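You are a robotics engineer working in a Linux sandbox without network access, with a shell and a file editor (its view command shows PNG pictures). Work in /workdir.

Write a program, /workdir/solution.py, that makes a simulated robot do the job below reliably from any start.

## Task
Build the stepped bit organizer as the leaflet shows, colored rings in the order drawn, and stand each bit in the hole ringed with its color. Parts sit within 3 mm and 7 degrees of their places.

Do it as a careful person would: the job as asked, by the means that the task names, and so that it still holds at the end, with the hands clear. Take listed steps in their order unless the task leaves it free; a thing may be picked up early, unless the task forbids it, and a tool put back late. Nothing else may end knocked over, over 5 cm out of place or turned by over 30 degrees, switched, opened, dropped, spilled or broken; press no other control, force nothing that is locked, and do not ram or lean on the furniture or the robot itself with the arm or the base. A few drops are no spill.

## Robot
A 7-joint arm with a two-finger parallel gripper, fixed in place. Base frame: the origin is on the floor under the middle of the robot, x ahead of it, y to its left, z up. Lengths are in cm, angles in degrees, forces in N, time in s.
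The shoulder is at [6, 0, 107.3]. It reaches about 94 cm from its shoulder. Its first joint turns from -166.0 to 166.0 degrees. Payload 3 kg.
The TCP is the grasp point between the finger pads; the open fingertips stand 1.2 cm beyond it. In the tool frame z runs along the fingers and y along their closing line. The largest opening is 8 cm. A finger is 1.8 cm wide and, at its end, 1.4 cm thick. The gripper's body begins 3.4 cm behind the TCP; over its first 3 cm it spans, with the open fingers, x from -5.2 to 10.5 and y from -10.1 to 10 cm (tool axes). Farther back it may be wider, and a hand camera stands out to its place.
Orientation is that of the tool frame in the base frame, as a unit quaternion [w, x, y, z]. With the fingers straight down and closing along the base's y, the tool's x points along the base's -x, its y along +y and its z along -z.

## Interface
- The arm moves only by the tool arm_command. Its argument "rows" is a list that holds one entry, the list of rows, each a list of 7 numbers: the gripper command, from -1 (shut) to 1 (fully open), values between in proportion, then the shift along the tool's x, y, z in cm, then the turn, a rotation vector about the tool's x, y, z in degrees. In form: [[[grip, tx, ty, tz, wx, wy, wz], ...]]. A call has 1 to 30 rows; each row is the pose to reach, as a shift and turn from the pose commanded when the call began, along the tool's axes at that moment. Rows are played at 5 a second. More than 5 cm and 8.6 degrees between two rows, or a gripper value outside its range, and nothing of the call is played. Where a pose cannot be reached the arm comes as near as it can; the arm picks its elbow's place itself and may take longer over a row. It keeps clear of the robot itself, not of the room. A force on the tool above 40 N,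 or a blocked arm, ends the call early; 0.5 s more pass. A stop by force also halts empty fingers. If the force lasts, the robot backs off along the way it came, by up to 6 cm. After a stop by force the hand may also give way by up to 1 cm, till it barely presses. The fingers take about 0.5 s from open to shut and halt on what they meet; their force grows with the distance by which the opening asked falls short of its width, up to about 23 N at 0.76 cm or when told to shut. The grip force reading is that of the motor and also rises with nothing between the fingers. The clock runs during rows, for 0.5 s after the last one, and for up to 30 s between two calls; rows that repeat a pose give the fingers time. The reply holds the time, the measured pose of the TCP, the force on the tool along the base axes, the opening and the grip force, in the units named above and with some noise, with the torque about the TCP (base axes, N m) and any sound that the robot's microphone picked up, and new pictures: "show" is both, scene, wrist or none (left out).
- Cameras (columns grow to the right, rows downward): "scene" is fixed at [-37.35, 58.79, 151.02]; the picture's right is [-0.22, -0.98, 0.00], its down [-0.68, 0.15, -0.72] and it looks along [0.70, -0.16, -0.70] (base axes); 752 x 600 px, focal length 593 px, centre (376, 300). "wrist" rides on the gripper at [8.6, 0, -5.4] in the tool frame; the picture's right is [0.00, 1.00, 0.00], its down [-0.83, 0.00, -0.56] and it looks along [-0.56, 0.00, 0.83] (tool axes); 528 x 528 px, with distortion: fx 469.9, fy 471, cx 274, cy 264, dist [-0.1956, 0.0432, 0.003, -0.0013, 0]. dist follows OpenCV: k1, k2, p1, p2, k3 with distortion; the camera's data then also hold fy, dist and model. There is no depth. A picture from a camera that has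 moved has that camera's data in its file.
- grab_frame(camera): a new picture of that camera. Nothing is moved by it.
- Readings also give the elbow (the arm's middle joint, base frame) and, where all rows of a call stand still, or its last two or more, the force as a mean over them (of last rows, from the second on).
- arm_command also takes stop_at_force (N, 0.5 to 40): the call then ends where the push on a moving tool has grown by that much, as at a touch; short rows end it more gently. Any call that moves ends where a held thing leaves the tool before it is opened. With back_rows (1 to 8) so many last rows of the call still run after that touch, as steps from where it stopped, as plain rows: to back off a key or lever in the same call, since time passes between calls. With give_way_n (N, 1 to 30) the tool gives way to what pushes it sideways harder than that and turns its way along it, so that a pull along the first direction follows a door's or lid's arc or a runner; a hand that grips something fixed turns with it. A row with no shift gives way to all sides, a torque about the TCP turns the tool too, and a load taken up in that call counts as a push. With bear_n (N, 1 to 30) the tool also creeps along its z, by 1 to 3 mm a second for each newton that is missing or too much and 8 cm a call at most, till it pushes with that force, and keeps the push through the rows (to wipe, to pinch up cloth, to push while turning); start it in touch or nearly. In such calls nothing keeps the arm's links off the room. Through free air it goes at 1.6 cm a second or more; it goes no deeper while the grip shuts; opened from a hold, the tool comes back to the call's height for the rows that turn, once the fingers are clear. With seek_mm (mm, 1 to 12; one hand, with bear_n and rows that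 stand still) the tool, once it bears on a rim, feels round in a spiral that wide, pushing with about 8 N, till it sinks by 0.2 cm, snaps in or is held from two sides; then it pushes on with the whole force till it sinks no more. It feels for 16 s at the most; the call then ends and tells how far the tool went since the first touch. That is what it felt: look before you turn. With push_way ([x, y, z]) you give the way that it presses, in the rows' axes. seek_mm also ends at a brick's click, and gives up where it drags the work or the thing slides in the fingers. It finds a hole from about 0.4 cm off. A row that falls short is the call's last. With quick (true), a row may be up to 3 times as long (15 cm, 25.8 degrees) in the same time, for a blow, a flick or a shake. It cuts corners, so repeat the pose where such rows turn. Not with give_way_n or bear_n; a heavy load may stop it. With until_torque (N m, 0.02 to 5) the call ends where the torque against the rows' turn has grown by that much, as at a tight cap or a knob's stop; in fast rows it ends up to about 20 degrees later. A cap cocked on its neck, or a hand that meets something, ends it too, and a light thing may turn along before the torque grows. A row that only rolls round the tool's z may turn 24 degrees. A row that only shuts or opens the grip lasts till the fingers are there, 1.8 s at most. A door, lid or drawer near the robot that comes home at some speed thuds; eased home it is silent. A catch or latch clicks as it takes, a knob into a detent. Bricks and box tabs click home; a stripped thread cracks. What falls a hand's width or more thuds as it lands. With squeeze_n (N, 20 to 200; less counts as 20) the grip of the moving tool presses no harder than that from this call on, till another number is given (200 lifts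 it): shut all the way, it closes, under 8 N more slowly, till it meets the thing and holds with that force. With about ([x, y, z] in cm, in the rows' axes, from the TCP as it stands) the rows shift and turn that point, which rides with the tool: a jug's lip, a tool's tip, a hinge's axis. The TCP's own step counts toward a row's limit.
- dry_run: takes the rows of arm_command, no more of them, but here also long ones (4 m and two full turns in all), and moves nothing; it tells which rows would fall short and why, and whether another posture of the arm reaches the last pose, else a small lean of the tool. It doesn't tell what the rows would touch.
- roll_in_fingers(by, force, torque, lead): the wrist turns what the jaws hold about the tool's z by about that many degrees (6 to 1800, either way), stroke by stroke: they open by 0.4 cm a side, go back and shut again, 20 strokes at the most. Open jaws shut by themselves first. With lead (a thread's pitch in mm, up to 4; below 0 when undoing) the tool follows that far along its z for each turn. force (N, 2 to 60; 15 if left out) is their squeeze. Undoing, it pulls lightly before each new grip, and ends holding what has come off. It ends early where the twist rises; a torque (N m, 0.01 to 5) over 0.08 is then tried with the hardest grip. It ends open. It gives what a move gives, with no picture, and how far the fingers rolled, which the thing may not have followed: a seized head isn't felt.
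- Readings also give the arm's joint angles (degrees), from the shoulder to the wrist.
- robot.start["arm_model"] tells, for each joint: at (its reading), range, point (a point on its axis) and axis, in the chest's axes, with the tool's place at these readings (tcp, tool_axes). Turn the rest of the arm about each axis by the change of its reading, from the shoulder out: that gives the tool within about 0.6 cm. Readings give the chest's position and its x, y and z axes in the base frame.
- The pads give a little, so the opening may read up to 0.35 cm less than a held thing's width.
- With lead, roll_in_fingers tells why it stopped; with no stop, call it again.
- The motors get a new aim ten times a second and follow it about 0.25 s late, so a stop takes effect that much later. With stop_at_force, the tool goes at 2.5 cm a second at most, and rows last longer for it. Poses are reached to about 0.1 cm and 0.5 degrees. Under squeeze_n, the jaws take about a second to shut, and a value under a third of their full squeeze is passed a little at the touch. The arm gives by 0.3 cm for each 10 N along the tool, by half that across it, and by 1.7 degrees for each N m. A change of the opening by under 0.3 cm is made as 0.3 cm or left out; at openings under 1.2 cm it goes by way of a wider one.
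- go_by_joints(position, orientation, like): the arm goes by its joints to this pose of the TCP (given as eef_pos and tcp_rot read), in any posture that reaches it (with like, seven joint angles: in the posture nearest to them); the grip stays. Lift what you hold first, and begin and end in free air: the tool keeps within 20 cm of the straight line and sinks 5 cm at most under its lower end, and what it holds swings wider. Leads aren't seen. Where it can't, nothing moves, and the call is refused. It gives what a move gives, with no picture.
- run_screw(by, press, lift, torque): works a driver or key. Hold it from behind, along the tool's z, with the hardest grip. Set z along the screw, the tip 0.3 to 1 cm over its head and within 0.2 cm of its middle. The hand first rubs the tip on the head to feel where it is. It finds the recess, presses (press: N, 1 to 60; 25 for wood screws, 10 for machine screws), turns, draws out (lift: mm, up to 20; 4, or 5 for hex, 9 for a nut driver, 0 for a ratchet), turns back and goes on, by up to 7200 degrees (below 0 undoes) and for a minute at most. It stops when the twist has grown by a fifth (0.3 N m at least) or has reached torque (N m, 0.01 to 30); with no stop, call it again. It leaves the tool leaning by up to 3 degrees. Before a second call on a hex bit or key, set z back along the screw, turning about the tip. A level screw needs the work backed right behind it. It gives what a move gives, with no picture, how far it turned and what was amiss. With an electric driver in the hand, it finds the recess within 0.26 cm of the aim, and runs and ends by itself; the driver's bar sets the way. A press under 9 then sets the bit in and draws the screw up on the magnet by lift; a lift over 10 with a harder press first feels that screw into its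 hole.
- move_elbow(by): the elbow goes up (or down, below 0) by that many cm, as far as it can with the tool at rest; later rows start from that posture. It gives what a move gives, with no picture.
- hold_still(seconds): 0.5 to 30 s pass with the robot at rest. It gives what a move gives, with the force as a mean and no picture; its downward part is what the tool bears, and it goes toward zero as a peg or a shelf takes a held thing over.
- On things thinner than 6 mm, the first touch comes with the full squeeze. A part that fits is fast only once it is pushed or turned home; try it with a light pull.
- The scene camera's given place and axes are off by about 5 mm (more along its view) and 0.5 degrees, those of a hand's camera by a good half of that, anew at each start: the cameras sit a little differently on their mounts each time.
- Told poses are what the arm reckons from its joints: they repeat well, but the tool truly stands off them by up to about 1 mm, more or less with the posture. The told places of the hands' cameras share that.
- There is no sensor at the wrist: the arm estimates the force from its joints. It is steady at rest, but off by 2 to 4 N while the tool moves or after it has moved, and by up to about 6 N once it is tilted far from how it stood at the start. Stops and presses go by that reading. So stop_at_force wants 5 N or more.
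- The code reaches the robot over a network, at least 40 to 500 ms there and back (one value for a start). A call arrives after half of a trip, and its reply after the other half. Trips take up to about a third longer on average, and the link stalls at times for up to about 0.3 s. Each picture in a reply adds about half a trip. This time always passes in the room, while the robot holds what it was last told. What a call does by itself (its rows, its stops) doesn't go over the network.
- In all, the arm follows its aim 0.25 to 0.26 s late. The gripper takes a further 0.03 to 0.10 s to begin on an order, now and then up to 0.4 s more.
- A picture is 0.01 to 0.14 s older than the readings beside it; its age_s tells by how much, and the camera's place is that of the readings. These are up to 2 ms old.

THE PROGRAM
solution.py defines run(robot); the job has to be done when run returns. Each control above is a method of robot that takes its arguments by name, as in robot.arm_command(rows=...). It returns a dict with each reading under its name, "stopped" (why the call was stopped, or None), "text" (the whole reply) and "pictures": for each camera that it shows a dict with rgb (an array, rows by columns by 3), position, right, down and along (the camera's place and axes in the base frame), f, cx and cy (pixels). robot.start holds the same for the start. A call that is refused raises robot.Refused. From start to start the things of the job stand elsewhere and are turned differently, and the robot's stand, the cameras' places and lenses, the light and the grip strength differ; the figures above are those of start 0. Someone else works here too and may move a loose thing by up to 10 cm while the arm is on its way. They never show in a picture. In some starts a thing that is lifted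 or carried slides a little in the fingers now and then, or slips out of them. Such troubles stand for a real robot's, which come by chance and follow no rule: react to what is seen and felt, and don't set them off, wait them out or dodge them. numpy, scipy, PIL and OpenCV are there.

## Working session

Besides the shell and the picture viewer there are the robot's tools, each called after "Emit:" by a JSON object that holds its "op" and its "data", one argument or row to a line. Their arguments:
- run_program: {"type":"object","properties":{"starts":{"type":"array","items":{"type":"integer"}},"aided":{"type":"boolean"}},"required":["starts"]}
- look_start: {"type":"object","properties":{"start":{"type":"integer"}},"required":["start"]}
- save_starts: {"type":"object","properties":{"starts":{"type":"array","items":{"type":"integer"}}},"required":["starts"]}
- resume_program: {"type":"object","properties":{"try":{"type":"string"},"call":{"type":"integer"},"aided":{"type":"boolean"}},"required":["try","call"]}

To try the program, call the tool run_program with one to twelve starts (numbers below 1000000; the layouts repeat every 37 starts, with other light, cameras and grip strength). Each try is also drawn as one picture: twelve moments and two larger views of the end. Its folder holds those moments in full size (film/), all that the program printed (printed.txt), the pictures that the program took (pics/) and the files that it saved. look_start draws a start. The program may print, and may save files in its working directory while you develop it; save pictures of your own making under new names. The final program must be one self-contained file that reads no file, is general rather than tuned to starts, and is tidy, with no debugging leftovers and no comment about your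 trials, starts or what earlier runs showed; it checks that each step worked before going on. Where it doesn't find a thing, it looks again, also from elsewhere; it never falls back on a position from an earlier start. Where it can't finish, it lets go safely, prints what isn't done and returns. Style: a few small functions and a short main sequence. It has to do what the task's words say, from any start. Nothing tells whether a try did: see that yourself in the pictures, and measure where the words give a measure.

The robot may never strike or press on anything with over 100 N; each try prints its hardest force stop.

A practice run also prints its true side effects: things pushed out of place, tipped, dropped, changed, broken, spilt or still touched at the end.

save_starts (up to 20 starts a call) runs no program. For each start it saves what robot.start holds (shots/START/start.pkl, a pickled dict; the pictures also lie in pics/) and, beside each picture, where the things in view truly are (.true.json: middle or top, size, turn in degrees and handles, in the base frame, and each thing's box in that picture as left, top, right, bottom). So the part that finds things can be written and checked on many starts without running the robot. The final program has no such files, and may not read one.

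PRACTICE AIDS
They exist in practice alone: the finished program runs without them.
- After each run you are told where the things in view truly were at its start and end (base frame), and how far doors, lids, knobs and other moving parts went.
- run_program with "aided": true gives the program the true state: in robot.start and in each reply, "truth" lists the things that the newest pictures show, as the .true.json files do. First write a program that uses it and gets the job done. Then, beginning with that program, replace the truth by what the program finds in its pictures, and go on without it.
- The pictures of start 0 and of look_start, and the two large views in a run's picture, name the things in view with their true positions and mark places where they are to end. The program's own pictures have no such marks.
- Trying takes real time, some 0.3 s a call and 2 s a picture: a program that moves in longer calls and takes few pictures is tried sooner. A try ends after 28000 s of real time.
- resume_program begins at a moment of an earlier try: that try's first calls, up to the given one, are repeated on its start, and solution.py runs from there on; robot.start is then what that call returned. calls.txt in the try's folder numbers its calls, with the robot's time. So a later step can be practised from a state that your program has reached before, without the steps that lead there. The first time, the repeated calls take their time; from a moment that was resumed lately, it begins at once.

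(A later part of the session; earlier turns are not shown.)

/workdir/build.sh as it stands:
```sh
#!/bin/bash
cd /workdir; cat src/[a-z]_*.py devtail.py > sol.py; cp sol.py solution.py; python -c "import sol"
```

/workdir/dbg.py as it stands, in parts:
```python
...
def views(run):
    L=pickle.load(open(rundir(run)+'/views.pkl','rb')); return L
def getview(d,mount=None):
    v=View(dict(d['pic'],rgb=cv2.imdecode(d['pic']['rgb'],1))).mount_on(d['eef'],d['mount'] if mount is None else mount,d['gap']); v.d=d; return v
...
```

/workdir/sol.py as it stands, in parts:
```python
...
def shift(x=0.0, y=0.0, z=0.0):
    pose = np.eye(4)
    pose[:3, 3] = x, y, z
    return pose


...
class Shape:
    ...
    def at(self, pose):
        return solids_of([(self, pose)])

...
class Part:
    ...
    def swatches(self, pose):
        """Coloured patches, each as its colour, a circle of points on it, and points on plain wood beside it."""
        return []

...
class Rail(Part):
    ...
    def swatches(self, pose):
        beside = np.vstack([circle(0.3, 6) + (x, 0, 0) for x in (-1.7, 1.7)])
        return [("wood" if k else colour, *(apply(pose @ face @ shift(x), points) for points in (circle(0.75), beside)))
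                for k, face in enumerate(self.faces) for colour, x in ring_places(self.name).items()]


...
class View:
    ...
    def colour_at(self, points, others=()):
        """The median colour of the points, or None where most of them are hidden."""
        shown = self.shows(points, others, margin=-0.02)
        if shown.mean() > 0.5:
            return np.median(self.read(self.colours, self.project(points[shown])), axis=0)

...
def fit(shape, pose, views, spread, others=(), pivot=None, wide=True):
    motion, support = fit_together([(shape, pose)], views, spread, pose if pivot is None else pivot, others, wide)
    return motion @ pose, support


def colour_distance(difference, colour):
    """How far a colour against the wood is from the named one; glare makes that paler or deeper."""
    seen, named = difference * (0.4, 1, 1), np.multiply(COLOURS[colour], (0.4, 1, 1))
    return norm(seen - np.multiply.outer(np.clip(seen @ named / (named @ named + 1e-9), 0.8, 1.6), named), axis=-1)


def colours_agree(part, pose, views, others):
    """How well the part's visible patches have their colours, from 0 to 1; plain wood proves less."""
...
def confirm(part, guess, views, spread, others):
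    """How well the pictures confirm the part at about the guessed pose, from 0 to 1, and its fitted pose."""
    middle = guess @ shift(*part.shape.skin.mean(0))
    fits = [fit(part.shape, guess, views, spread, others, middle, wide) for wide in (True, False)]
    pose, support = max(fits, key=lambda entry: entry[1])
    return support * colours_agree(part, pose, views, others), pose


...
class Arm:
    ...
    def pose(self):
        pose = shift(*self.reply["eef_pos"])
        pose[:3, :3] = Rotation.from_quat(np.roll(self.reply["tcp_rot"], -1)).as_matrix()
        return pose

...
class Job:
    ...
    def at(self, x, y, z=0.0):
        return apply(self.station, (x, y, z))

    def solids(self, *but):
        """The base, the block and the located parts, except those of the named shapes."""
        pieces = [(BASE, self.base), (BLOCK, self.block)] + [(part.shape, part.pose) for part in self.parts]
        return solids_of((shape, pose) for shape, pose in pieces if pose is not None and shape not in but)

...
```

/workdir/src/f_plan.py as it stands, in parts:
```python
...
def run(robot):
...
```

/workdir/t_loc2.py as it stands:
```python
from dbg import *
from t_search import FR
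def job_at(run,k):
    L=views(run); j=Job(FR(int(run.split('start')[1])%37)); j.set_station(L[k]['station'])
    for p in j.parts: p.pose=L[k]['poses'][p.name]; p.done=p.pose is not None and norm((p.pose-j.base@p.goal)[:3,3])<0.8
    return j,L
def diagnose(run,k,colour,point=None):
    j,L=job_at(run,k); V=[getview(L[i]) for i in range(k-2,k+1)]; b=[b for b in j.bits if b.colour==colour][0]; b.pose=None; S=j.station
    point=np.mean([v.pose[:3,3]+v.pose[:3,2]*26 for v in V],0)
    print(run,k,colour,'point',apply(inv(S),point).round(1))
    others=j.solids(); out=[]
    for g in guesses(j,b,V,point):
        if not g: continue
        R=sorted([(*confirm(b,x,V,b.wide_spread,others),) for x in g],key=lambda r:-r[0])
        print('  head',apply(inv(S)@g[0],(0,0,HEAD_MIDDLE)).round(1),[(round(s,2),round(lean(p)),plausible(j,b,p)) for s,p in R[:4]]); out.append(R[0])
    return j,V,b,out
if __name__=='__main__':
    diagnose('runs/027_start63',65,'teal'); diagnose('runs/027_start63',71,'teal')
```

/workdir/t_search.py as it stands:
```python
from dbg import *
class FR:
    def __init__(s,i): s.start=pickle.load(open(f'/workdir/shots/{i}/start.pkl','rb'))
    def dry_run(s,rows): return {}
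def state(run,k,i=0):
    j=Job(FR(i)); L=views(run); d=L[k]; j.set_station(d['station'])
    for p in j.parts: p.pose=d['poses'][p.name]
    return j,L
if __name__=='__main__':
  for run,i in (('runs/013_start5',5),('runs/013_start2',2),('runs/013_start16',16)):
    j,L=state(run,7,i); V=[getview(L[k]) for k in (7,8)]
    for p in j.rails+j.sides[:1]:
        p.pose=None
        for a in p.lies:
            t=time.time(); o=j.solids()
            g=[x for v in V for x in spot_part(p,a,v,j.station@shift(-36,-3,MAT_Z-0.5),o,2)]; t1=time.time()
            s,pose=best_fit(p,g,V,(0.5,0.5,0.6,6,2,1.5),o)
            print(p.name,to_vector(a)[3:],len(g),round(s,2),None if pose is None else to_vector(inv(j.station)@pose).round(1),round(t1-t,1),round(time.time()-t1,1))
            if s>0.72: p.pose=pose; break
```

View /workdir/runs/030_start129/film.png

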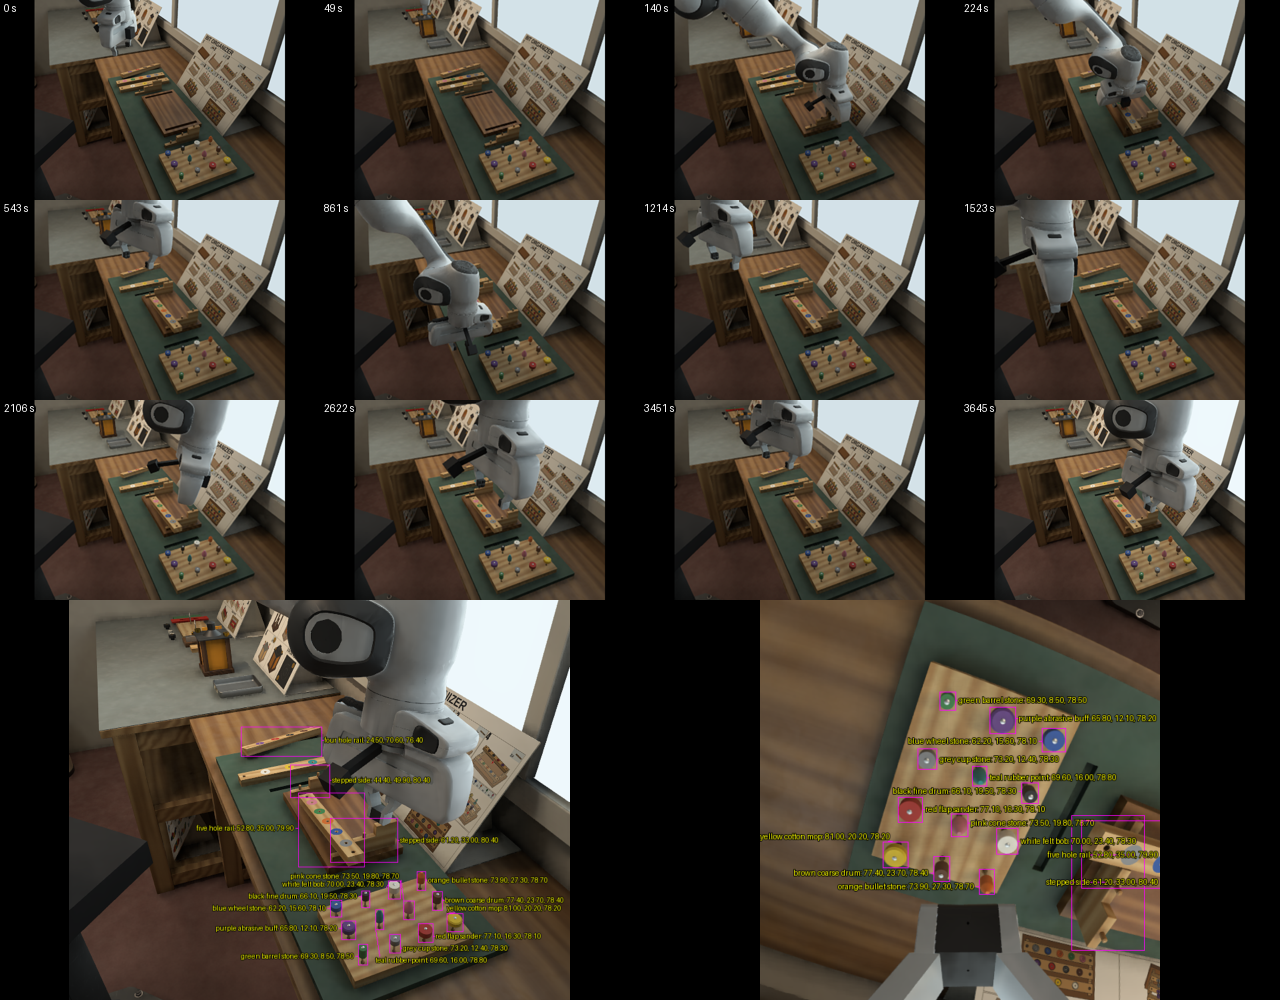

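```bash
cd /workdir && ./build.sh && cat > stop_hook.py <<'EOF'

_note0 = note
_SB = []
def note(*a):
    _note0(*a)
    if a and a[0] == "SETBACK":
        _SB.append(1)
        if len(_SB) >= 3: raise RuntimeError("stop")
EOF
cat sol.py stop_hook.py > solution.py
```

```text
(no output)
```

Emit:
{"op": "run_program", "data": {
  "starts": [129],
  "aided": true
}}

```text
start 129: the program ran to its end; ended at 706 s after 332 calls; force stops 0; side effects: none; picture: runs/031_start129/film.png
truly, at the start (base frame, cm): stepped side middle [37.5, 52.4, 78.6], turned -45.0 degrees; stepped side middle [63.7, 26.2, 78.6], turned -45.0 degrees; pink cone stone middle [73.5, 19.8, 78.7], turned -45.0 degrees; green barrel stone middle [69.3, 8.5, 78.5], turned -45.0 degrees; orange bullet stone middle [73.9, 27.3, 78.7], turned -45.0 degrees; blue wheel stone middle [62.2, 15.6, 78.1], turned -45.0 degrees; grey cup stone middle [73.2, 12.4, 78.3], turned -45.0 degrees; five hole rail middle [29.1, 60.9, 76.5], turned 45.0 degrees; brown coarse drum middle [77.4, 23.7, 78.4], turned -45.0 degrees; black fine drum middle [66.1, 19.5, 78.3], turned -45.0 degrees; red flap sander middle [77.1, 16.3, 78.1], turned -45.0 degrees; purple abrasive buff middle [65.8, 12.1, 78.2], turned -45.0 degrees; four hole rail middle [24.5, 70.6, 76.4], turned -117.0 degrees; white felt bob middle [70.0, 23.4, 78.3], turned -45.0 degrees; yellow cotton mop middle [81.0, 20.2, 78.2], turned -45.0 degrees; teal rubber point middle [69.6, 15.9, 78.8], turned -45.0 degrees
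truly, at the end (base frame, cm): stepped side middle [44.4, 49.9, 80.4], turned -45.0 degrees; stepped side middle [61.2, 33.0, 80.4], turned -45.0 degrees; pink cone stone middle [43.4, 44.4, 81.8], turned -46.0 degrees; green barrel stone middle [46.5, 41.2, 81.6], turned -45.0 degrees; orange bullet stone middle [49.6, 38.2, 81.8], turned -45.0 degrees; blue wheel stone middle [52.7, 35.0, 81.1], turned -45.0 degrees; grey cup stone middle [55.8, 32.0, 81.4], turned -45.0 degrees; five hole rail middle [49.6, 38.2, 79.6], turned -45.0 degrees; brown coarse drum middle [47.3, 47.0, 83.9], turned -45.0 degrees; black fine drum middle [51.0, 43.3, 83.8], turned -87.0 degrees; red flap sander middle [54.7, 39.6, 83.6], turned -45.0 degrees; purple abrasive buff middle [58.3, 35.9, 83.7], turned -45.0 degrees; four hole rail middle [52.8, 41.5, 82.0], turned -45.0 degrees; white felt bob middle [51.5, 49.2, 86.1], turned -45.0 degrees; yellow cotton mop middle [56.0, 44.7, 86.0], turned -45.0 degrees; teal rubber point middle [60.6, 40.2, 86.7], turned -45.0 degrees
The organizer is built and filled.
```

```bash
cd /workdir && ls runs/030_start129/pics | head -90 | grep png | tr '\n' ' '; cat runs/030_start129/pics/$(ls runs/030_start129/pics | grep json | sed -n 12p); cat tools_montage.py; head -40 runs/031_start129/notes.txt | cut -c1-200 | grep -v " bit "
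```

```text
000_scene.png 000_wrist.png 005_wrist.png 009_wrist.png 013_wrist.png 017_wrist.png 021_wrist.png 025_wrist.png 029_wrist.png 033_wrist.png 037_wrist.png 041_wrist.png 049_wrist.png 052_wrist.png 055_wrist.png 057_wrist.png 061_wrist.png 065_wrist.png 073_wrist.png 075_wrist.png 078_wrist.png 081_wrist.png 085_wrist.png 089_wrist.png 096_wrist.png 099_wrist.png 101_wrist.png 104_wrist.png 107_wrist.png 110_wrist.png 113_wrist.png 117_wrist.png 119_wrist.png 124_wrist.png 127_wrist.png 130_wrist.png 133_wrist.png 137_wrist.png 139_wrist.png 143_wrist.png 147_wrist.png 149_wrist.png 154_wrist.png 156_wrist.png 158_wrist.png {"position": [34.19, 48.97, 91.2], "right": [-0.7055, 0.7087, 0.0006], "down": [0.5871, 0.5838, 0.5608], "along": [0.3971, 0.396, -0.828], "f": 469.9, "cx": 274.0, "cy": 264.0, "fy": 471.0, "dist": [-0.1956, 0.0432, 0.003, -0.0013, 0], "model": "radial", "age_s": 0.029}import sys,cv2,numpy as np
def montage(files,out,cols=3,scale=1.0,labels=None):
    ims=[cv2.imread(f) if isinstance(f,str) else f for f in files]
    ims=[cv2.resize(i,None,fx=scale,fy=scale,interpolation=cv2.INTER_AREA if scale<1 else cv2.INTER_CUBIC) for i in ims]
    h=max(i.shape[0] for i in ims);w=max(i.shape[1] for i in ims)
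    rows=(len(ims)+cols-1)//cols
    M=np.zeros((rows*h,cols*w,3),np.uint8)
    for k,i in enumerate(ims):
        M[k//cols*h:k//cols*h+i.shape[0],k%cols*w:k%cols*w+i.shape[1]]=i
        if labels: cv2.putText(M,str(labels[k]),(k%cols*w+5,k//cols*h+20),0,0.6,(0,255,255),2)
    cv2.imwrite(out,M)
if __name__=='__main__':
    montage(sys.argv[4:],sys.argv[1],int(sys.argv[2]),float(sys.argv[3]),labels=list(range(len(sys.argv[4:]))))
31s v4 calibrate [-0.16 -0.15 -0.   -0.   -0.   -0.24 -0.06  0.05 -0.12  0.23  0.24  0.3 ] 0.95
43s v6 track [ 0.02  0.02 -0.    0.    0.   -0.02] 0.82
57s v8 locate five hole rail 0.86 [-30.51  -3.02   0.14  -0.09  -0.12  89.95]
57s v8 locate four hole rail 0.95 [-40.85   0.67  -0.01   8.1  -11.72 -70.67]
57s v8 locate three hole rail 0.77 [-24.21  -3.02   0.14  -0.31  -0.43  89.94]
79s v9 inspect left side 0.80 [-0.03 -0.01  0.01 -0.04  0.   -0.02]
79s v9 take left side [ -18.52    0.59    2.8   127.23 -127.28    0.04] 2.60 0.00 [-11.9   0.   -1.2  -0.    0.    0. ] J [ 70  34 -13 105  10  43   7] sag 3.16
86s v9 GRIP None [ 0.01  0.01 -0.02  0.    0.    0.  ] [-1.9, 1.0, 0.3] 1.15
90s v10 hold [-0.03 -0.02 -0.01  0.01  0.05 -0.06] 0.82 1.15
94s v11 hold [ 0.03 -0.01 -0.1  -0.07 -0.25  0.09] 0.86 1.15
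94s v11 place [-0.01 -0.03  0.01 -0.   -0.   -0.  ] 0.97
98s v12 hold [-0.   -0.   -0.    0.03 -0.09  0.06] 0.84 1.15
98s v12 line up [-0.03 -0.01 -0.07  0.16  0.04 -0.09] [0.04 0.01 0.09]
102s v12 touch [-0.01  0.01  0.11  0.09  0.12 -0.04]
103s v13 hold [ 0.   -0.    0.    0.02 -0.05  0.04] 0.87 1.15
103s v13 down [-0.01  0.03  0.1   0.24  0.04 -0.13] [-1.5, 0.7, -0.5]
108s v14 inspect left side 0.70 [-0.02  0.02  0.01 -0.09  0.14 -0.02]
108s v14 seated? [-0.02  0.02  0.02 -0.1   0.14 -0.02]
114s v15 inspect right side 0.72 [ 0.    0.01  0.   -0.02  0.    0.  ]
114s v15 take right side [  18.5     0.61    2.8   127.27 -127.26    0.02] 2.60 0.00 [11.89 -0.03 -1.2   0.    0.   -0.  ] J [ 39  37 -16  99  13  45 -28] sag 3.98
121s v15 GRIP None [ 0.01  0.01  0.01 -0.   -0.   -0.  ] [-1.8, -0.3, -0.6] 1.15
125s v16 hold [ 0.03 -0.04 -0.14 -0.22 -0.25  0.11] 0.85 1.15
129s v17 hold [ 0.02 -0.    0.   -0.09  0.09 -0.03] 0.68 1.15
129s v17 place [ 0.01  0.02  0.   -0.    0.01  0.01] 0.94
134s v18 hold [-0.01  0.   -0.    0.03  0.03 -0.01] 0.80 1.15
134s v18 line up [-0.    0.02 -0.03  0.08  0.13 -0.1 ] [0.02 0.02 0.04]
137s v18 touch [-0.03  0.02  0.11  0.09  0.17 -0.05]
138s v19 hold [-0.    0.   -0.    0.04 -0.08 -0.01] 0.83 1.15
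```

```bash
cd /workdir && P=runs/030_start129/pics; python tools_montage.py tmp/m.png 4 0.6 $P/033_wrist.png $P/037_wrist.png $P/041_wrist.png $P/061_wrist.png $P/065_wrist.png $P/073_wrist.png $P/075_wrist.png $P/078_wrist.png $P/081_wrist.png $P/085_wrist.png $P/089_wrist.png $P/096_wrist.png
```

```text
(no output)
```

View /workdir/tmp/m.png

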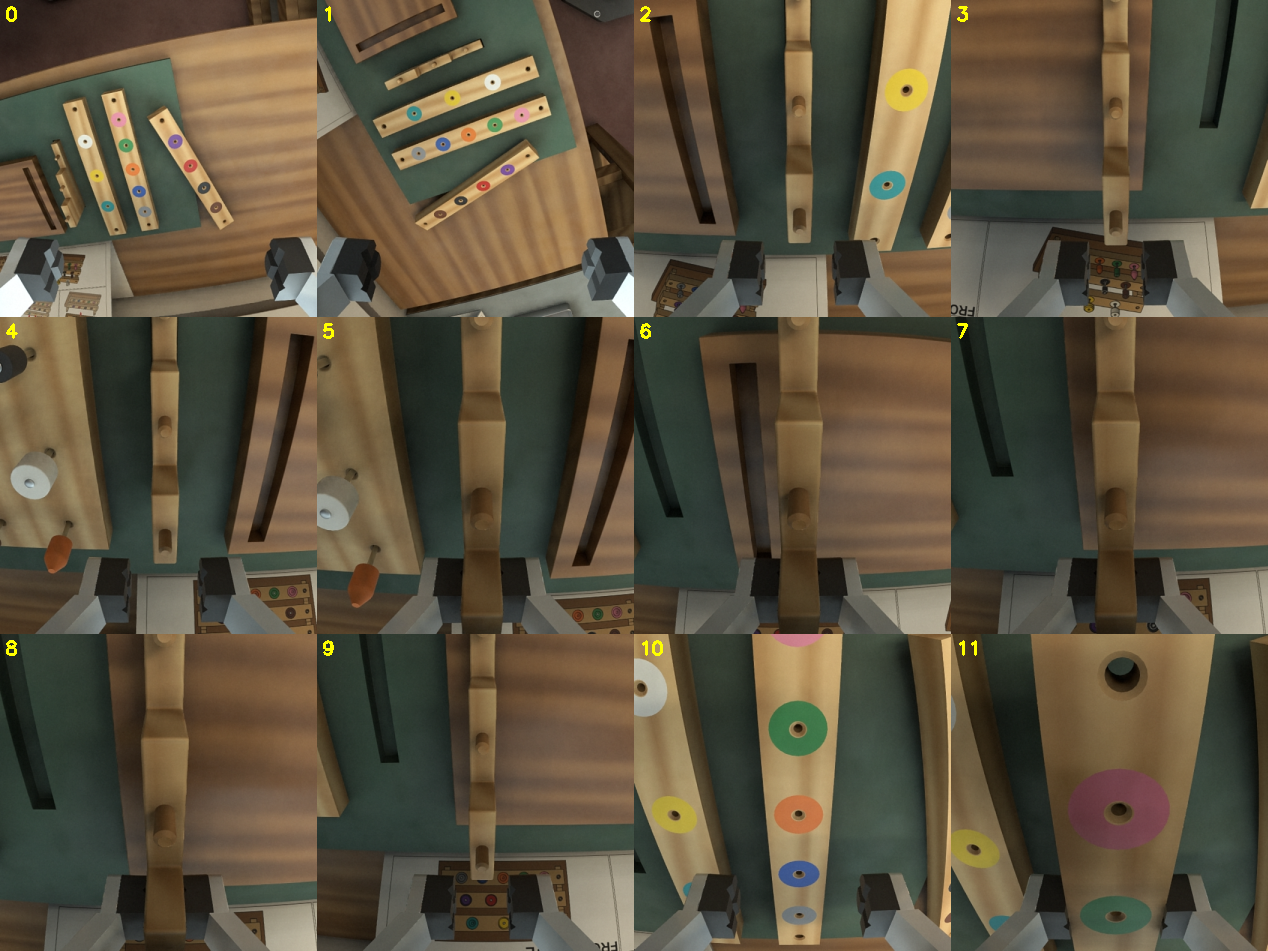

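```bash
cd /workdir && grep -n "five" runs/031_start129/notes.txt | head -4 | cut -c1-220; ls runs/031_start129/pics | grep png | head -30 | tr '\n' ' '; P=runs/030_start129/pics; Q=runs/031_start129/pics; for n in 089 096; do cat $P/${n}_wrist.json; echo; cat $Q/${n}_wrist.json; echo; done; python tools_montage.py tmp/m.png 4 0.6 $Q/089_wrist.png $Q/096_wrist.png $P/099_wrist.png $P/101_wrist.png $P/104_wrist.png $P/107_wrist.png $P/130_wrist.png $P/133_wrist.png $P/137_wrist.png $P/139_wrist.png $P/143_wrist.png $P/149_wrist.png
```

```text
15:57s v8 locate five hole rail 0.86 [-30.51  -3.02   0.14  -0.09  -0.12  89.95]
44:150s v21 inspect five hole rail 0.93 [-0.03  0.02  0.03  0.18 -0.04  0.04]
45:150s v21 take five hole rail [ -30.53   -3.05   -0.18 -127.27  127.28    0.12] 4.60 0.00 [ 0.01 -4.61  3.2   0.    0.    0.01] J [ 76  37  -7 104   6  40  20] sag 1.81
55:185s v26 inspect five hole rail 0.94 [ 0.    0.04  0.06  0.19 -0.06 -0.03]
000_scene.png 000_wrist.png 004_wrist.png 008_wrist.png 012_wrist.png 016_wrist.png 020_wrist.png 025_wrist.png 029_wrist.png 033_wrist.png 037_wrist.png 041_wrist.png 049_wrist.png 052_wrist.png 055_wrist.png 059_wrist.png 063_wrist.png 067_wrist.png 074_wrist.png 077_wrist.png 079_wrist.png 082_wrist.png 085_wrist.png 089_wrist.png 096_wrist.png 099_wrist.png 102_wrist.png 105_wrist.png 109_wrist.png 113_wrist.png {"position": [23.08, 54.92, 88.26], "right": [-0.7048, 0.7094, -0.0014], "down": [0.5865, 0.5838, 0.5614], "along": [0.399, 0.3948, -0.8276], "f": 469.9, "cx": 274.0, "cy": 264.0, "fy": 471.0, "dist": [-0.1956, 0.0432, 0.003, -0.0013, 0], "model": "radial", "age_s": 0.019}
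{"position": [23.0, 54.86, 88.18], "right": [-0.7064, 0.7078, -0.0035], "down": [0.5847, 0.5863, 0.5607], "along": [0.3989, 0.394, -0.8281], "f": 469.9, "cx": 274.0, "cy": 264.0, "fy": 471.0, "dist": [-0.1956, 0.0432, 0.003, -0.0013, 0], "model": "radial", "age_s": 0.019}
{"position": [23.07, 54.85, 85.89], "right": [-0.7048, 0.7094, 0.0035], "down": [0.5881, 0.5814, 0.5622], "along": [0.3968, 0.3982, -0.8269], "f": 469.9, "cx": 274.0, "cy": 264.0, "fy": 471.0, "dist": [-0.1956, 0.0432, 0.003, -0.0013, 0], "model": "radial", "age_s": 0.035}
{"position": [23.06, 54.75, 85.87], "right": [-0.7067, 0.7076, -0.0034], "down": [0.5846, 0.5866, 0.5606], "along": [0.3987, 0.3942, -0.828], "f": 469.9, "cx": 274.0, "cy": 264.0, "fy": 471.0, "dist": [-0.1956, 0.0432, 0.003, -0.0013, 0], "model": "radial", "age_s": 0.032}
```

View /workdir/tmp/m.png

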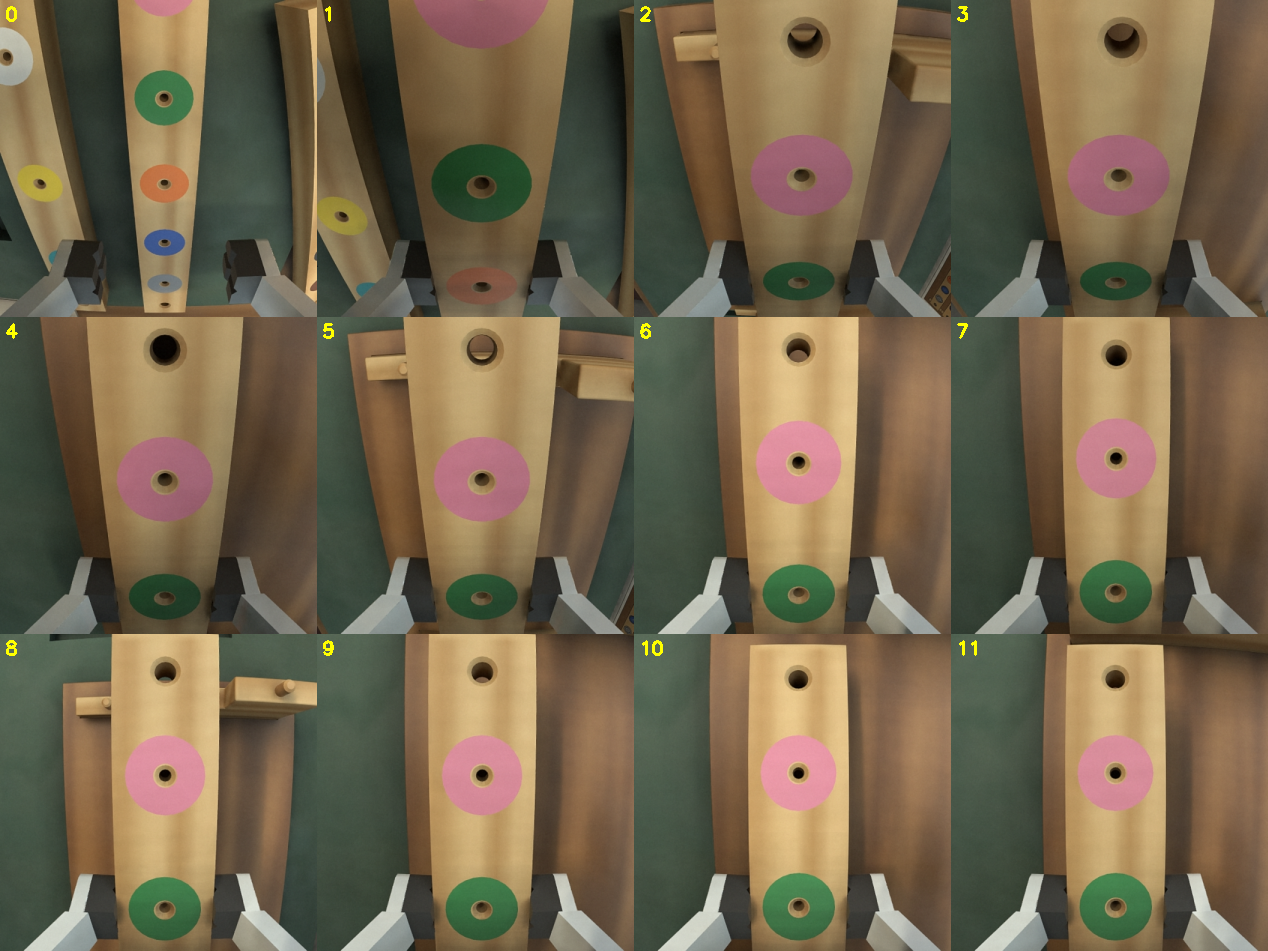

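```bash
cd /workdir && P=runs/030_start129/pics; F=$(ls $P | grep wrist.png | sed -n 41,70p); echo $F; python tools_montage.py tmp/m.png 6 0.42 $(for f in $F; do echo $P/$f; done)
```

```text
149_wrist.png 154_wrist.png 156_wrist.png 158_wrist.png 161_wrist.png 169_wrist.png 172_wrist.png 176_wrist.png 179_wrist.png 183_wrist.png 189_wrist.png 195_wrist.png 198_wrist.png 201_wrist.png 204_wrist.png 208_wrist.png 211_wrist.png 216_wrist.png 219_wrist.png 223_wrist.png 226_wrist.png 230_wrist.png 236_wrist.png 241_wrist.png 245_wrist.png 249_wrist.png 252_wrist.png 256_wrist.png 259_wrist.png 263_wrist.png
```

View /workdir/tmp/m.png

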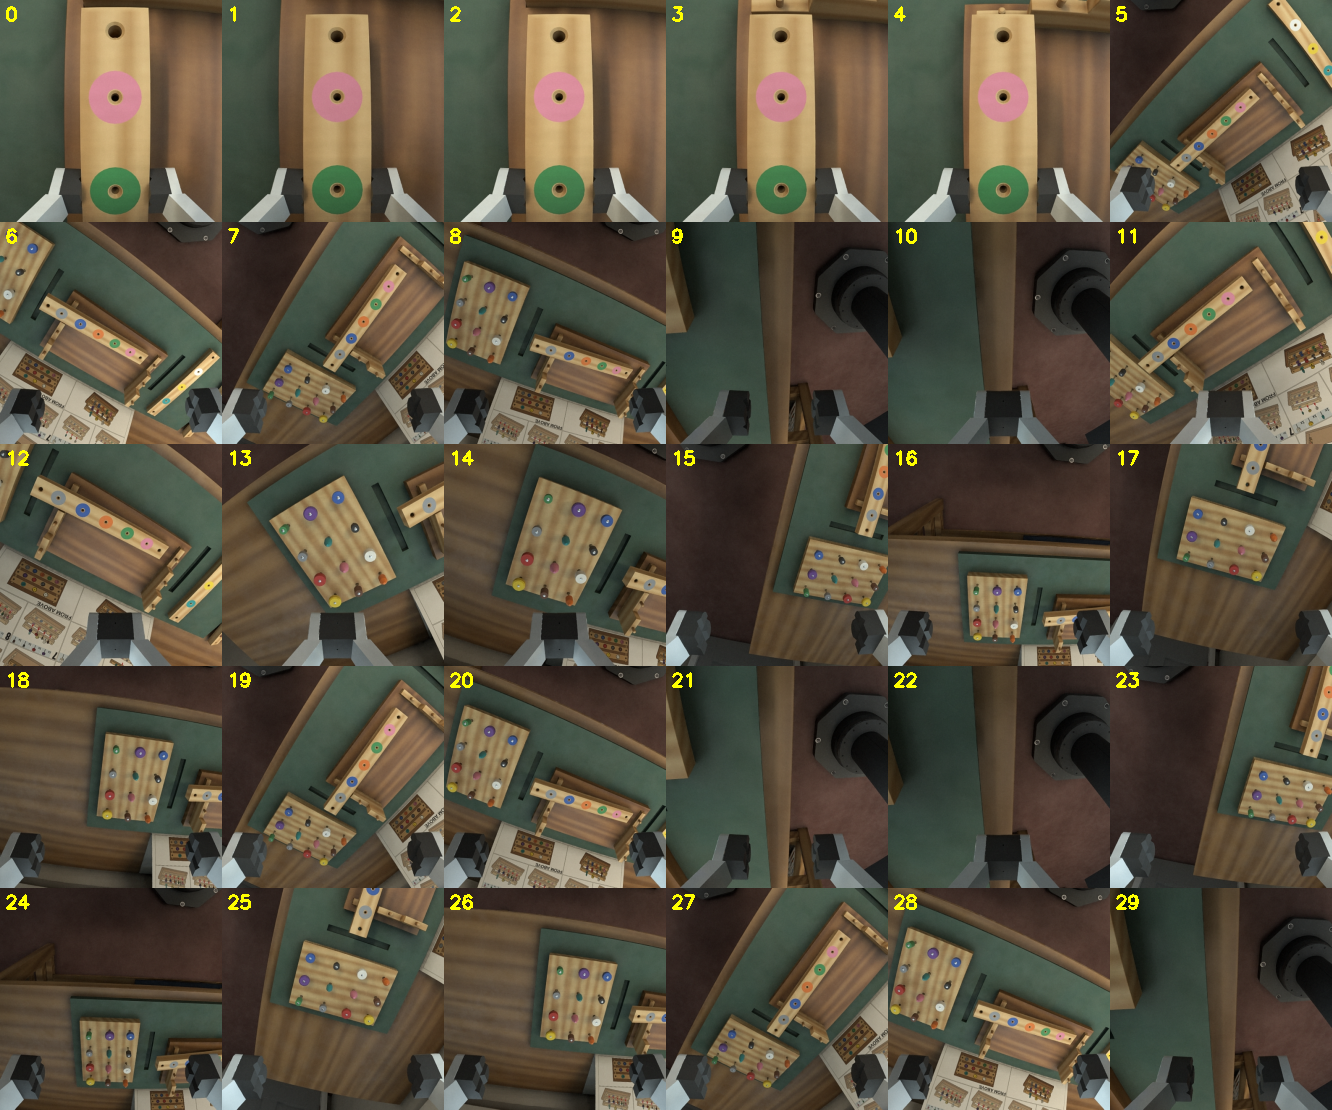

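```bash
cd /workdir && for r in runs/02[0-6]_* runs/029_* ; do grep -h "SETBACK.*left the tool\|SETBACK.*slipped" $r/notes.txt 2>/dev/null | sed "s#^#${r:5} #" | sed 's/the commanded pose is now the measured one//; s/the held thing left the tool;//' | cut -c1-150; done; cat sab.py
```

```text
020_start8 126s v21 SETBACK install five hole rail stopped in row 6:   [ -34.3     4.33    2.96 -127.39  126.8    -0.02]
020_start8 154s v25 SETBACK install five hole rail stopped in row 5:   [ -34.78    4.38    2.47 -129.1   125.2     0.31]
020_start8 244s v41 SETBACK install four hole rail it has slipped out of the fingers [ -42.63   -3.63    2.8   128.39 -125.86    0.13]
020_start9 257s v42 SETBACK install four hole rail stopped in row 6:   [ -33.92   -4.93    2.99 -126.55  127.74   -0.26]
020_start9 352s v56 SETBACK install three hole rail stopped in row 6:   [-24.23  -2.98   3.01 127.35 126.97   0.3 ]
020_start9 764s v105 SETBACK install black bit stopped in row 22:   [ -24.56   -7.94    6.95 -116.04 -133.67   -4.45]
023_start11 507s v85 SETBACK install green bit stopped in row 10:   [  14.36   -7.8     8.74 -126.88  127.25   -0.19]
023_start12 480s v85 SETBACK install orange bit stopped in row 10:   [  15.75    1.4    14.83 -126.95  126.82   -0.22]
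023_start6 169s v27 SETBACK install four hole rail stopped in row 6:   [ -45.44   -6.4     1.53  124.11 -130.29    0.23]
023_start6 200s v32 SETBACK install four hole rail stopped in row 4:   [ -45.44   -6.45    8.73  124.58 -129.63    0.14]
025_start33 176s v28 SETBACK install four hole rail stopped in row 6:   [ -40.12    2.23    8.51 -147.58   80.78   10.66]
029_start114 210s v27 SETBACK install four hole rail stopped in row 6:   [ -36.8    -3.08    3.03  127.15 -127.34   -0.17] J [65 60  8 64 -8 56 29] sa


# ===== test hook: bits are let go on their way, to practise the recovery =====
_sab = {"mode": "MODE", "count": COUNT}
_play0 = Arm.play
def _play3(self, poses, **o):
    job = _JOB[0]
    if "rng" not in _sab:
        _sab["rng"] = np.random.default_rng(int(self.robot.start["pictures"]["scene"]["rgb"].sum()))
        _sab["drops"] = set(_sab["rng"].choice([b.name for b in job.bits], _sab["count"], replace=False))
    if job.held is not None and job.held.name in _sab["drops"] and len(poses) > 10 and not o:
        _sab["drops"].remove(job.held.name); k = int(_sab["rng"].integers(5, min(12, len(poses) - 4)))
        rows = [self.row(p, 0 if i < k else self.gap + 1.2) for i, p in enumerate(poses[:k + 3])]
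        self.reply = self.robot.arm_command(rows=[rows]); self.aim = poses[k + 2]; self.grip(0, 0, 0)
        return "dropped on purpose"
    return _play0(self, poses, **o)
Arm.play = _play3

if _sab["mode"] == "survey":
    _install = install
    def install(job, part):
        if part in job.bits and part.pose is None and part.lost is not None:
            last = np.r_[part.lost[:2, 3], BASE_HEIGHT + MAT_Z]; job.arm.opening = 8
            views = [job.look_at(last, part.sight, side, 64) for side in (-40, 40)]
            locate(job, part, views, last)
            note("CASE", part.name, [t for t in (job.arm.reply.get("truth") or []) if t.get("name", "").startswith(part.colour)])
            part.done, part.pose = True, job.goal(part).pose
            return
        _install(job, part)
    def review(job): pass
```

```bash
cd /workdir && cat > t_slide.py <<'EOF'
from t_loc2 import *
from multiprocessing import Pool
def scan(part,expected,view,others):
    R=[confirm(part,expected@shift(x),[view],(0.4,0.1,0.2,1,4,1),others) for x in range(-10,11)]
    return R
def one(run):
    L=views(run); out=[]; rng=np.random.default_rng(len(L))
    for k,d in enumerate(L[:-1]):
        if d['held'] and 'rail' in d['held'] and L[k-1]['held'] is None and d['gap']>2.5 and L[k+1]['held']:
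            j,_=job_at(run,k); part=[p for p in j.parts if p.name==d['held']][0]; v=getview(d); others=j.solids()
            true=v.hand@L[k+1]['hold']
            c=colours_agree(part,true,[v],others)
            off=rng.uniform(-0.5,0.5); t=time.process_time()
            R=scan(part,true@shift(off),v,others); t=time.process_time()-t
            X=np.array([(s,(inv(true)@p)[0,3]) for s,p in R]); good=np.abs(X[:,1])<0.15
            cs=[colours_agree(part,true@shift(x),[v],others) for x in (-9,-6.4,-5.2,-4.4,-3,-1.5,-1,1,1.5,3,4.4,5.2,6.4,9)]
            out.append(f"{run[-12:]} {part.name[:5]} gx {inv(d['hold'])[0,3]:.0f} agree {c:.2f} true {X[good,0].max() if good.any() else -1:.2f} other {X[~good,0].max():.2f} at {X[~good][X[~good,0].argmax(),1]:.1f} t {t:.1f} shifted {np.round(cs,1)}")
    return out
if __name__=='__main__':
    runs=sorted(glob.glob('runs/029_*')+glob.glob('runs/026_*')[:3])
    for r in sum(Pool(2).map(one,runs),[]): print(r)
EOF
time python t_slide.py
```

```text
/026_start34 five  gx -0 agree 0.78 true 0.67 other 0.31 at 8.8 t 9.8 shifted [0.1 0.  0.  0.  0.3 0.  0.  0.  0.  0.1 0.  0.  0.  0.6]
/026_start34 four  gx -0 agree 1.00 true 0.93 other 0.32 at 8.8 t 9.1 shifted [0.8 0.  0.  0.  0.  0.  0.  0.  0.  0.  0.2 0.  0.3 0.7]
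/026_start34 three gx -0 agree 0.96 true 0.87 other 0.47 at 4.3 t 7.5 shifted [0.  0.  0.4 0.1 0.  0.  0.  0.1 0.9 0.3 0.9 1.  0.  0.8]
/026_start36 five  gx -0 agree 0.98 true 0.79 other 0.17 at 8.8 t 10.0 shifted [0.  0.  0.  0.  0.1 0.2 0.1 0.  0.  0.  0.  0.  0.  0.5]
/026_start36 four  gx -0 agree 0.99 true 0.96 other 0.38 at 10.4 t 8.6 shifted [0.  0.  0.  0.  0.  0.2 0.  0.  0.5 0.  1.  0.3 0.4 0.9]
/026_start36 three gx -0 agree 0.95 true 0.87 other 0.51 at 8.3 t 7.9 shifted [0.8 0.  0.  0.  0.  0.  0.  0.  0.  0.  0.1 0.6 0.  0.6]
/026_start45 five  gx -0 agree 0.89 true 0.74 other 0.31 at 8.8 t 9.9 shifted [0.  0.  0.  0.  0.1 0.2 0.1 0.  0.  0.  0.  0.  0.  0.8]
/026_start45 four  gx -0 agree 0.98 true 0.94 other 0.25 at -10.4 t 9.3 shifted [0.8 0.  0.  0.  0.  0.  0.  0.  0.  0.  0.  0.  0.4 0.6]
/026_start45 three gx -0 agree 0.92 true 0.85 other 0.46 at 4.9 t 8.0 shifted [0.  0.  0.4 0.1 0.  0.  0.  0.1 0.8 0.6 0.9 0.9 0.  0.8]
029_start111 five  gx -0 agree 1.00 true 0.80 other 0.33 at 8.8 t 9.6 shifted [0.1 0.  0.  0.  0.2 0.2 0.1 0.  0.  0.1 0.  0.  0.  0.8]
029_start111 four  gx -0 agree 0.99 true 0.95 other 0.20 at 10.6 t 9.4 shifted [0.  0.  0.  0.  0.  0.2 0.  0.5 0.5 0.  1.  0.2 0.5 0.8]
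029_start111 three gx -0 agree 1.00 true 0.86 other 0.40 at 4.1 t 7.7 shifted [0.  0.  0.3 0.  0.  0.  0.  0.2 0.9 0.6 0.9 0.9 0.8 0.8]
029_start112 five  gx -0 agree 0.92 true 0.81 other 0.28 at 8.8 t 9.3 shifted [0.  0.  0.  0.  0.1 0.1 0.  0.  0.  0.  0.  0.  0.  0.6]
029_start112 four  gx 0 agree 0.78 true 0.71 other 0.78 at 10.4 t 10.4 shifted [0.8 0.  0.1 0.  0.  0.  0.  0.  0.  0.  0.3 0.2 0.5 0.6]
029_start112 three gx -0 agree 0.99 true 0.91 other 0.46 at 4.3 t 8.0 shifted [0.  0.  0.2 0.  0.  0.  0.  0.1 0.4 0.8 0.8 0.9 0.  0.8]
029_start113 five  gx -0 agree 1.00 true 0.79 other 0.33 at 8.8 t 9.6 shifted [0.3 0.  0.  0.  0.2 0.1 0.1 0.  0.  0.1 0.  0.  0.  0.8]
029_start113 four  gx -0 agree 1.00 true 0.87 other 0.28 at 8.9 t 8.8 shifted [0.8 0.  0.  0.  0.  0.  0.  0.  0.  0.  0.2 0.  0.3 0.7]
029_start113 three gx -0 agree 0.64 true 0.56 other 0.39 at 4.0 t 7.5 shifted [0.  0.  0.4 0.  0.  0.  0.  0.1 0.9 0.7 0.9 0.9 0.5 0.8]
029_start114 five  gx 6 agree 1.00 true 0.79 other 0.34 at -4.5 t 7.8 shifted [0.8 0.8 0.8 0.8 0.1 0.1 0.1 0.1 0.2 0.3 0.3 0.  0.4 0. ]
029_start114 four  gx -0 agree 1.00 true 0.92 other 0.22 at 5.2 t 8.3 shifted [0.  0.  0.  0.  0.  0.4 0.1 0.4 0.5 0.  1.  0.4 0.7 0.8]
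029_start114 three gx -0 agree 0.83 true 0.77 other 0.42 at 4.0 t 7.9 shifted [0.  0.  0.4 0.1 0.  0.  0.  0.1 0.7 0.6 0.9 0.9 0.2 0.8]
029_start115 five  gx -0 agree 0.96 true 0.79 other 0.22 at 8.8 t 9.9 shifted [0.  0.  0.  0.  0.2 0.1 0.  0.  0.  0.1 0.  0.  0.  0.4]
029_start115 four  gx 3 agree 0.97 true 0.87 other 0.57 at -10.5 t 9.9 shifted [0.8 0.8 0.  0.  0.  0.  0.  0.  0.  0.  0.  0.  0.3 0.2]
029_start115 three gx -0 agree 0.97 true 0.82 other 0.36 at 4.0 t 7.6 shifted [0.  0.  0.4 0.  0.  0.  0.  0.  0.8 0.7 0.8 0.9 0.  0.8]
029_start116 five  gx -0 agree 0.52 true 0.40 other 0.28 at -8.8 t 9.6 shifted [0.3 0.1 0.  0.  0.5 0.  0.1 0.  0.  0.  0.  0.  0.1 0.2]
029_start116 four  gx -0 agree 0.75 true 0.60 other 0.78 at 10.4 t 9.0 shifted [0.8 0.  0.  0.  0.  0.  0.  0.  0.  0.  0.3 0.3 0.7 0.5]
029_start116 three gx -0 agree 0.54 true 0.45 other 0.43 at 4.7 t 8.6 shifted [0.  0.  0.3 0.1 0.  0.  0.  0.1 0.8 0.1 1.  1.  0.7 0.8]
029_start117 five  gx -0 agree 0.79 true 0.63 other 0.25 at 8.8 t 9.7 shifted [0.1 0.  0.  0.  0.2 0.1 0.1 0.  0.  0.1 0.  0.  0.  0.6]
029_start117 four  gx -0 agree 1.00 true 0.91 other 0.29 at 5.2 t 8.4 shifted [0.  0.  0.  0.4 0.  0.4 0.1 0.5 0.5 0.1 1.  0.5 0.7 0.8]
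029_start117 three gx -0 agree 0.90 true 0.79 other 0.41 at 4.0 t 7.6 shifted [0.  0.  0.4 0.1 0.  0.  0.  0.1 0.7 0.4 0.9 1.  0.1 0.8]
029_start118 five  gx -0 agree 0.99 true 0.82 other 0.11 at 8.8 t 9.6 shifted [0.  0.  0.  0.  0.1 0.1 0.1 0.  0.  0.  0.  0.  0.  0.6]
029_start118 four  gx -0 agree 0.98 true 0.94 other 0.30 at -10.4 t 9.0 shifted [0.8 0.  0.  0.  0.  0.  0.  0.  0.  0.  0.  0.  0.3 0.6]
029_start118 three gx -0 agree 0.99 true 0.89 other 0.40 at 4.0 t 8.2 shifted [0.  0.  0.4 0.  0.  0.  0.  0.  0.8 0.8 0.8 0.9 0.  0.8]
029_start119 five  gx -0 agree 0.76 true 0.61 other 0.34 at 8.8 t 9.8 shifted [0.  0.  0.  0.  0.1 0.2 0.1 0.  0.  0.1 0.  0.  0.  0.9]
029_start119 four  gx -0 agree 0.98 true 0.90 other 0.42 at 10.4 t 8.4 shifted [0.8 0.  0.  0.  0.  0.  0.  0.  0.  0.  0.4 0.  0.5 0.6]
029_start119 three gx -0 agree 0.89 true 0.78 other 0.42 at 4.0 t 7.6 shifted [0.  0.  0.4 0.1 0.  0.  0.  0.1 0.8 0.6 0.9 0.9 0.1 0.8]
029_start120 five  gx -0 agree 0.66 true 0.52 other 0.20 at -8.8 t 9.0 shifted [0.3 0.  0.  0.  0.4 0.  0.1 0.  0.  0.  0.  0.  0.  0.5]
029_start120 four  gx -0 agree 0.89 true 0.73 other 0.76 at 10.4 t 8.6 shifted [0.8 0.  0.  0.  0.  0.  0.  0.  0.  0.1 0.2 0.1 0.6 0.5]
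029_start120 three gx -0 agree 0.68 true 0.58 other 0.37 at 4.0 t 7.2 shifted [0.  0.  0.4 0.1 0.  0.  0.  0.1 0.7 0.1 1.  1.  0.5 0.8]
029_start121 five  gx -0 agree 0.84 true 0.67 other 0.23 at 8.8 t 9.9 shifted [0.1 0.  0.  0.  0.2 0.  0.  0.  0.1 0.  0.  0.  0.  0.6]
029_start121 four  gx -0 agree 1.00 true 0.87 other 0.37 at 5.2 t 9.0 shifted [0.  0.  0.  0.4 0.  0.2 0.1 0.5 0.7 0.1 1.  0.7 0.8 0.8]
029_start121 three gx -0 agree 0.99 true 0.84 other 0.40 at 4.0 t 8.2 shifted [0.  0.  0.2 0.1 0.  0.  0.  0.  0.4 0.3 1.  1.  0.  0.8]
029_start122 five  gx -0 agree 0.92 true 0.75 other 0.22 at 8.8 t 9.7 shifted [0.  0.  0.  0.  0.2 0.1 0.  0.  0.  0.1 0.  0.  0.  0.5]
029_start122 four  gx -0 agree 0.97 true 0.89 other 0.23 at -10.3 t 8.8 shifted [0.8 0.  0.  0.  0.  0.  0.  0.  0.  0.  0.1 0.  0.5 0.7]
029_start122 three gx -0 agree 0.94 true 0.84 other 0.39 at 4.0 t 7.2 shifted [0.  0.  0.3 0.  0.  0.  0.  0.1 0.8 0.7 0.9 0.9 0.  0.8]
real	3m47.924s
user	7m20.981s
sys	0m1.628s
```

```bash
cd /workdir && cat > t_slide2.py <<'EOF'
from t_loc2 import *
from multiprocessing import Pool
def patches(part,pose,view,others):
    solids=part.shape.at(pose)+others; out=[]
    for colour,patch,wood in part.swatches(pose):
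        normal,sight=np.cross(*(patch[[3,6]]-patch[0])),view.pose[:3,3]-patch[0]
        c=normal@sight/norm(normal)/norm(sight)
        p,w=view.colour_at(patch,others),view.colour_at(wood,solids)
        if p is not None and w is not None and c>0.3: out.append((colour,round(float(c),2),round(float(colour_distance(p-w,colour)),2),(p-w).round(1).tolist()))
    return out
def one(run):
    L=views(run); out=[]
    for k,d in enumerate(L[:-1]):
        if d['held'] and 'rail' in d['held'] and L[k-1]['held'] is None and d['gap']>2.5 and L[k+1]['held']:
            j,_=job_at(run,k); part=[p for p in j.parts if p.name==d['held']][0]; v=getview(d); others=j.solids()
            true=v.hand@L[k+1]['hold']
            s=fit(part.shape,true,[v],(0.04,0.04,0.02,0.5,1,0.3),others,v.hand,False)[1]
            out.append((part.name,f"{run[-3:]} {part.name[:5]} {s:.2f} "+" ".join(f"{c}:{f}:{dd}" for c,f,dd,x in patches(part,true,v,others))))
    return out
if __name__=='__main__':
    runs=sorted(glob.glob('runs/029_*')+glob.glob('runs/026_*'))
    for r in sorted(sum(Pool(2).map(one,runs),[])): print(r[1])
EOF
time python t_slide2.py
```

```text
111 five  0.80 green:0.7:0.16
112 five  0.88 green:0.73:0.14 orange:0.5:0.51
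113 five  0.79 green:0.69:0.11
114 five  0.79 grey:0.72:0.1
115 five  0.82 green:0.74:0.14 orange:0.5:0.44
116 five  0.78 green:0.71:0.22 orange:0.46:1.07
117 five  0.78 green:0.71:0.12 orange:0.48:0.69
118 five  0.81 green:0.73:0.14 orange:0.49:0.29
119 five  0.80 green:0.72:0.14 orange:0.48:0.72
120 five  0.78 green:0.71:0.22 orange:0.48:0.82
121 five  0.80 green:0.73:0.14 orange:0.51:0.64
122 five  0.82 green:0.73:0.12 orange:0.49:0.52
t34 five  0.86 green:0.7:0.13 orange:0.48:0.7
t35 five  0.80 green:0.71:0.14 orange:0.47:0.74
t36 five  0.80 green:0.74:0.16 orange:0.5:0.35
t42 five  0.82 green:0.72:0.13 orange:0.48:0.53
t44 five  0.78 green:0.72:0.18 orange:0.49:0.71
t45 five  0.83 green:0.73:0.14 orange:0.48:0.56
t46 five  0.77 green:0.68:0.13
t58 five  0.85 orange:0.55:0.69 blue:0.84:0.27
t69 five  0.78 green:0.73:0.31 orange:0.48:0.78
111 four  0.95 black:0.59:0.24
112 four  0.91 red:0.41:0.56
113 four  0.87 red:0.68:0.17
114 four  0.92 black:0.6:0.16
115 four  0.89 red:0.3:0.38 purple:0.58:0.11
116 four  0.78 red:0.68:0.58
117 four  0.91 black:0.61:0.13
118 four  0.95 red:0.71:0.29
119 four  0.92 red:0.71:0.3
120 four  0.83 red:0.7:0.47
121 four  0.87 black:0.63:0.08
122 four  0.92 red:0.7:0.33
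t34 four  0.93 red:0.68:0.11
t35 four  0.95 black:0.6:0.15
t36 four  0.97 black:0.64:0.26
t42 four  0.94 red:0.7:0.27
t44 four  0.90 red:0.71:0.37
t45 four  0.96 red:0.71:0.31
t46 four  0.90 red:0.67:0.3
t58 four  0.94 red:0.7:0.2
t69 four  0.98 black:0.94:0.35
111 three 0.86 white:0.86:0.12
112 three 0.92 white:0.87:0.05 yellow:0.51:0.3
113 three 0.87 white:0.86:0.05 yellow:0.46:0.85
114 three 0.93 white:0.87:0.04 yellow:0.49:0.64
115 three 0.84 white:0.87:0.05 yellow:0.49:0.39
116 three 0.85 white:0.86:0.09 yellow:0.46:1.0
117 three 0.88 white:0.85:0.11 yellow:0.48:0.55
118 three 0.90 white:0.87:0.02 yellow:0.48:0.31
119 three 0.88 white:0.88:0.03 yellow:0.48:0.56
120 three 0.85 white:0.85:0.09 yellow:0.48:0.81
121 three 0.85 white:0.86:0.11 yellow:0.51:0.32
122 three 0.89 white:0.87:0.1 yellow:0.48:0.47
t34 three 0.91 white:0.85:0.07 yellow:0.48:0.44
t35 three 0.90 teal:0.74:0.28
t36 three 0.91 yellow:0.57:0.05 teal:0.97:0.45
t42 three 0.87 white:0.87:0.06 yellow:0.48:0.19
t44 three 0.88 white:0.86:0.01 yellow:0.49:0.57
t45 three 0.92 white:0.87:0.1 yellow:0.47:0.52
t46 three 0.85 white:0.84:0.08 yellow:0.45:0.62
t58 three 0.90 white:0.87:0.08 yellow:0.47:0.75
t69 three 0.87 white:0.87:0.09 yellow:0.48:0.52
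real	0m5.811s
user	0m9.132s
sys	0m0.295s
```

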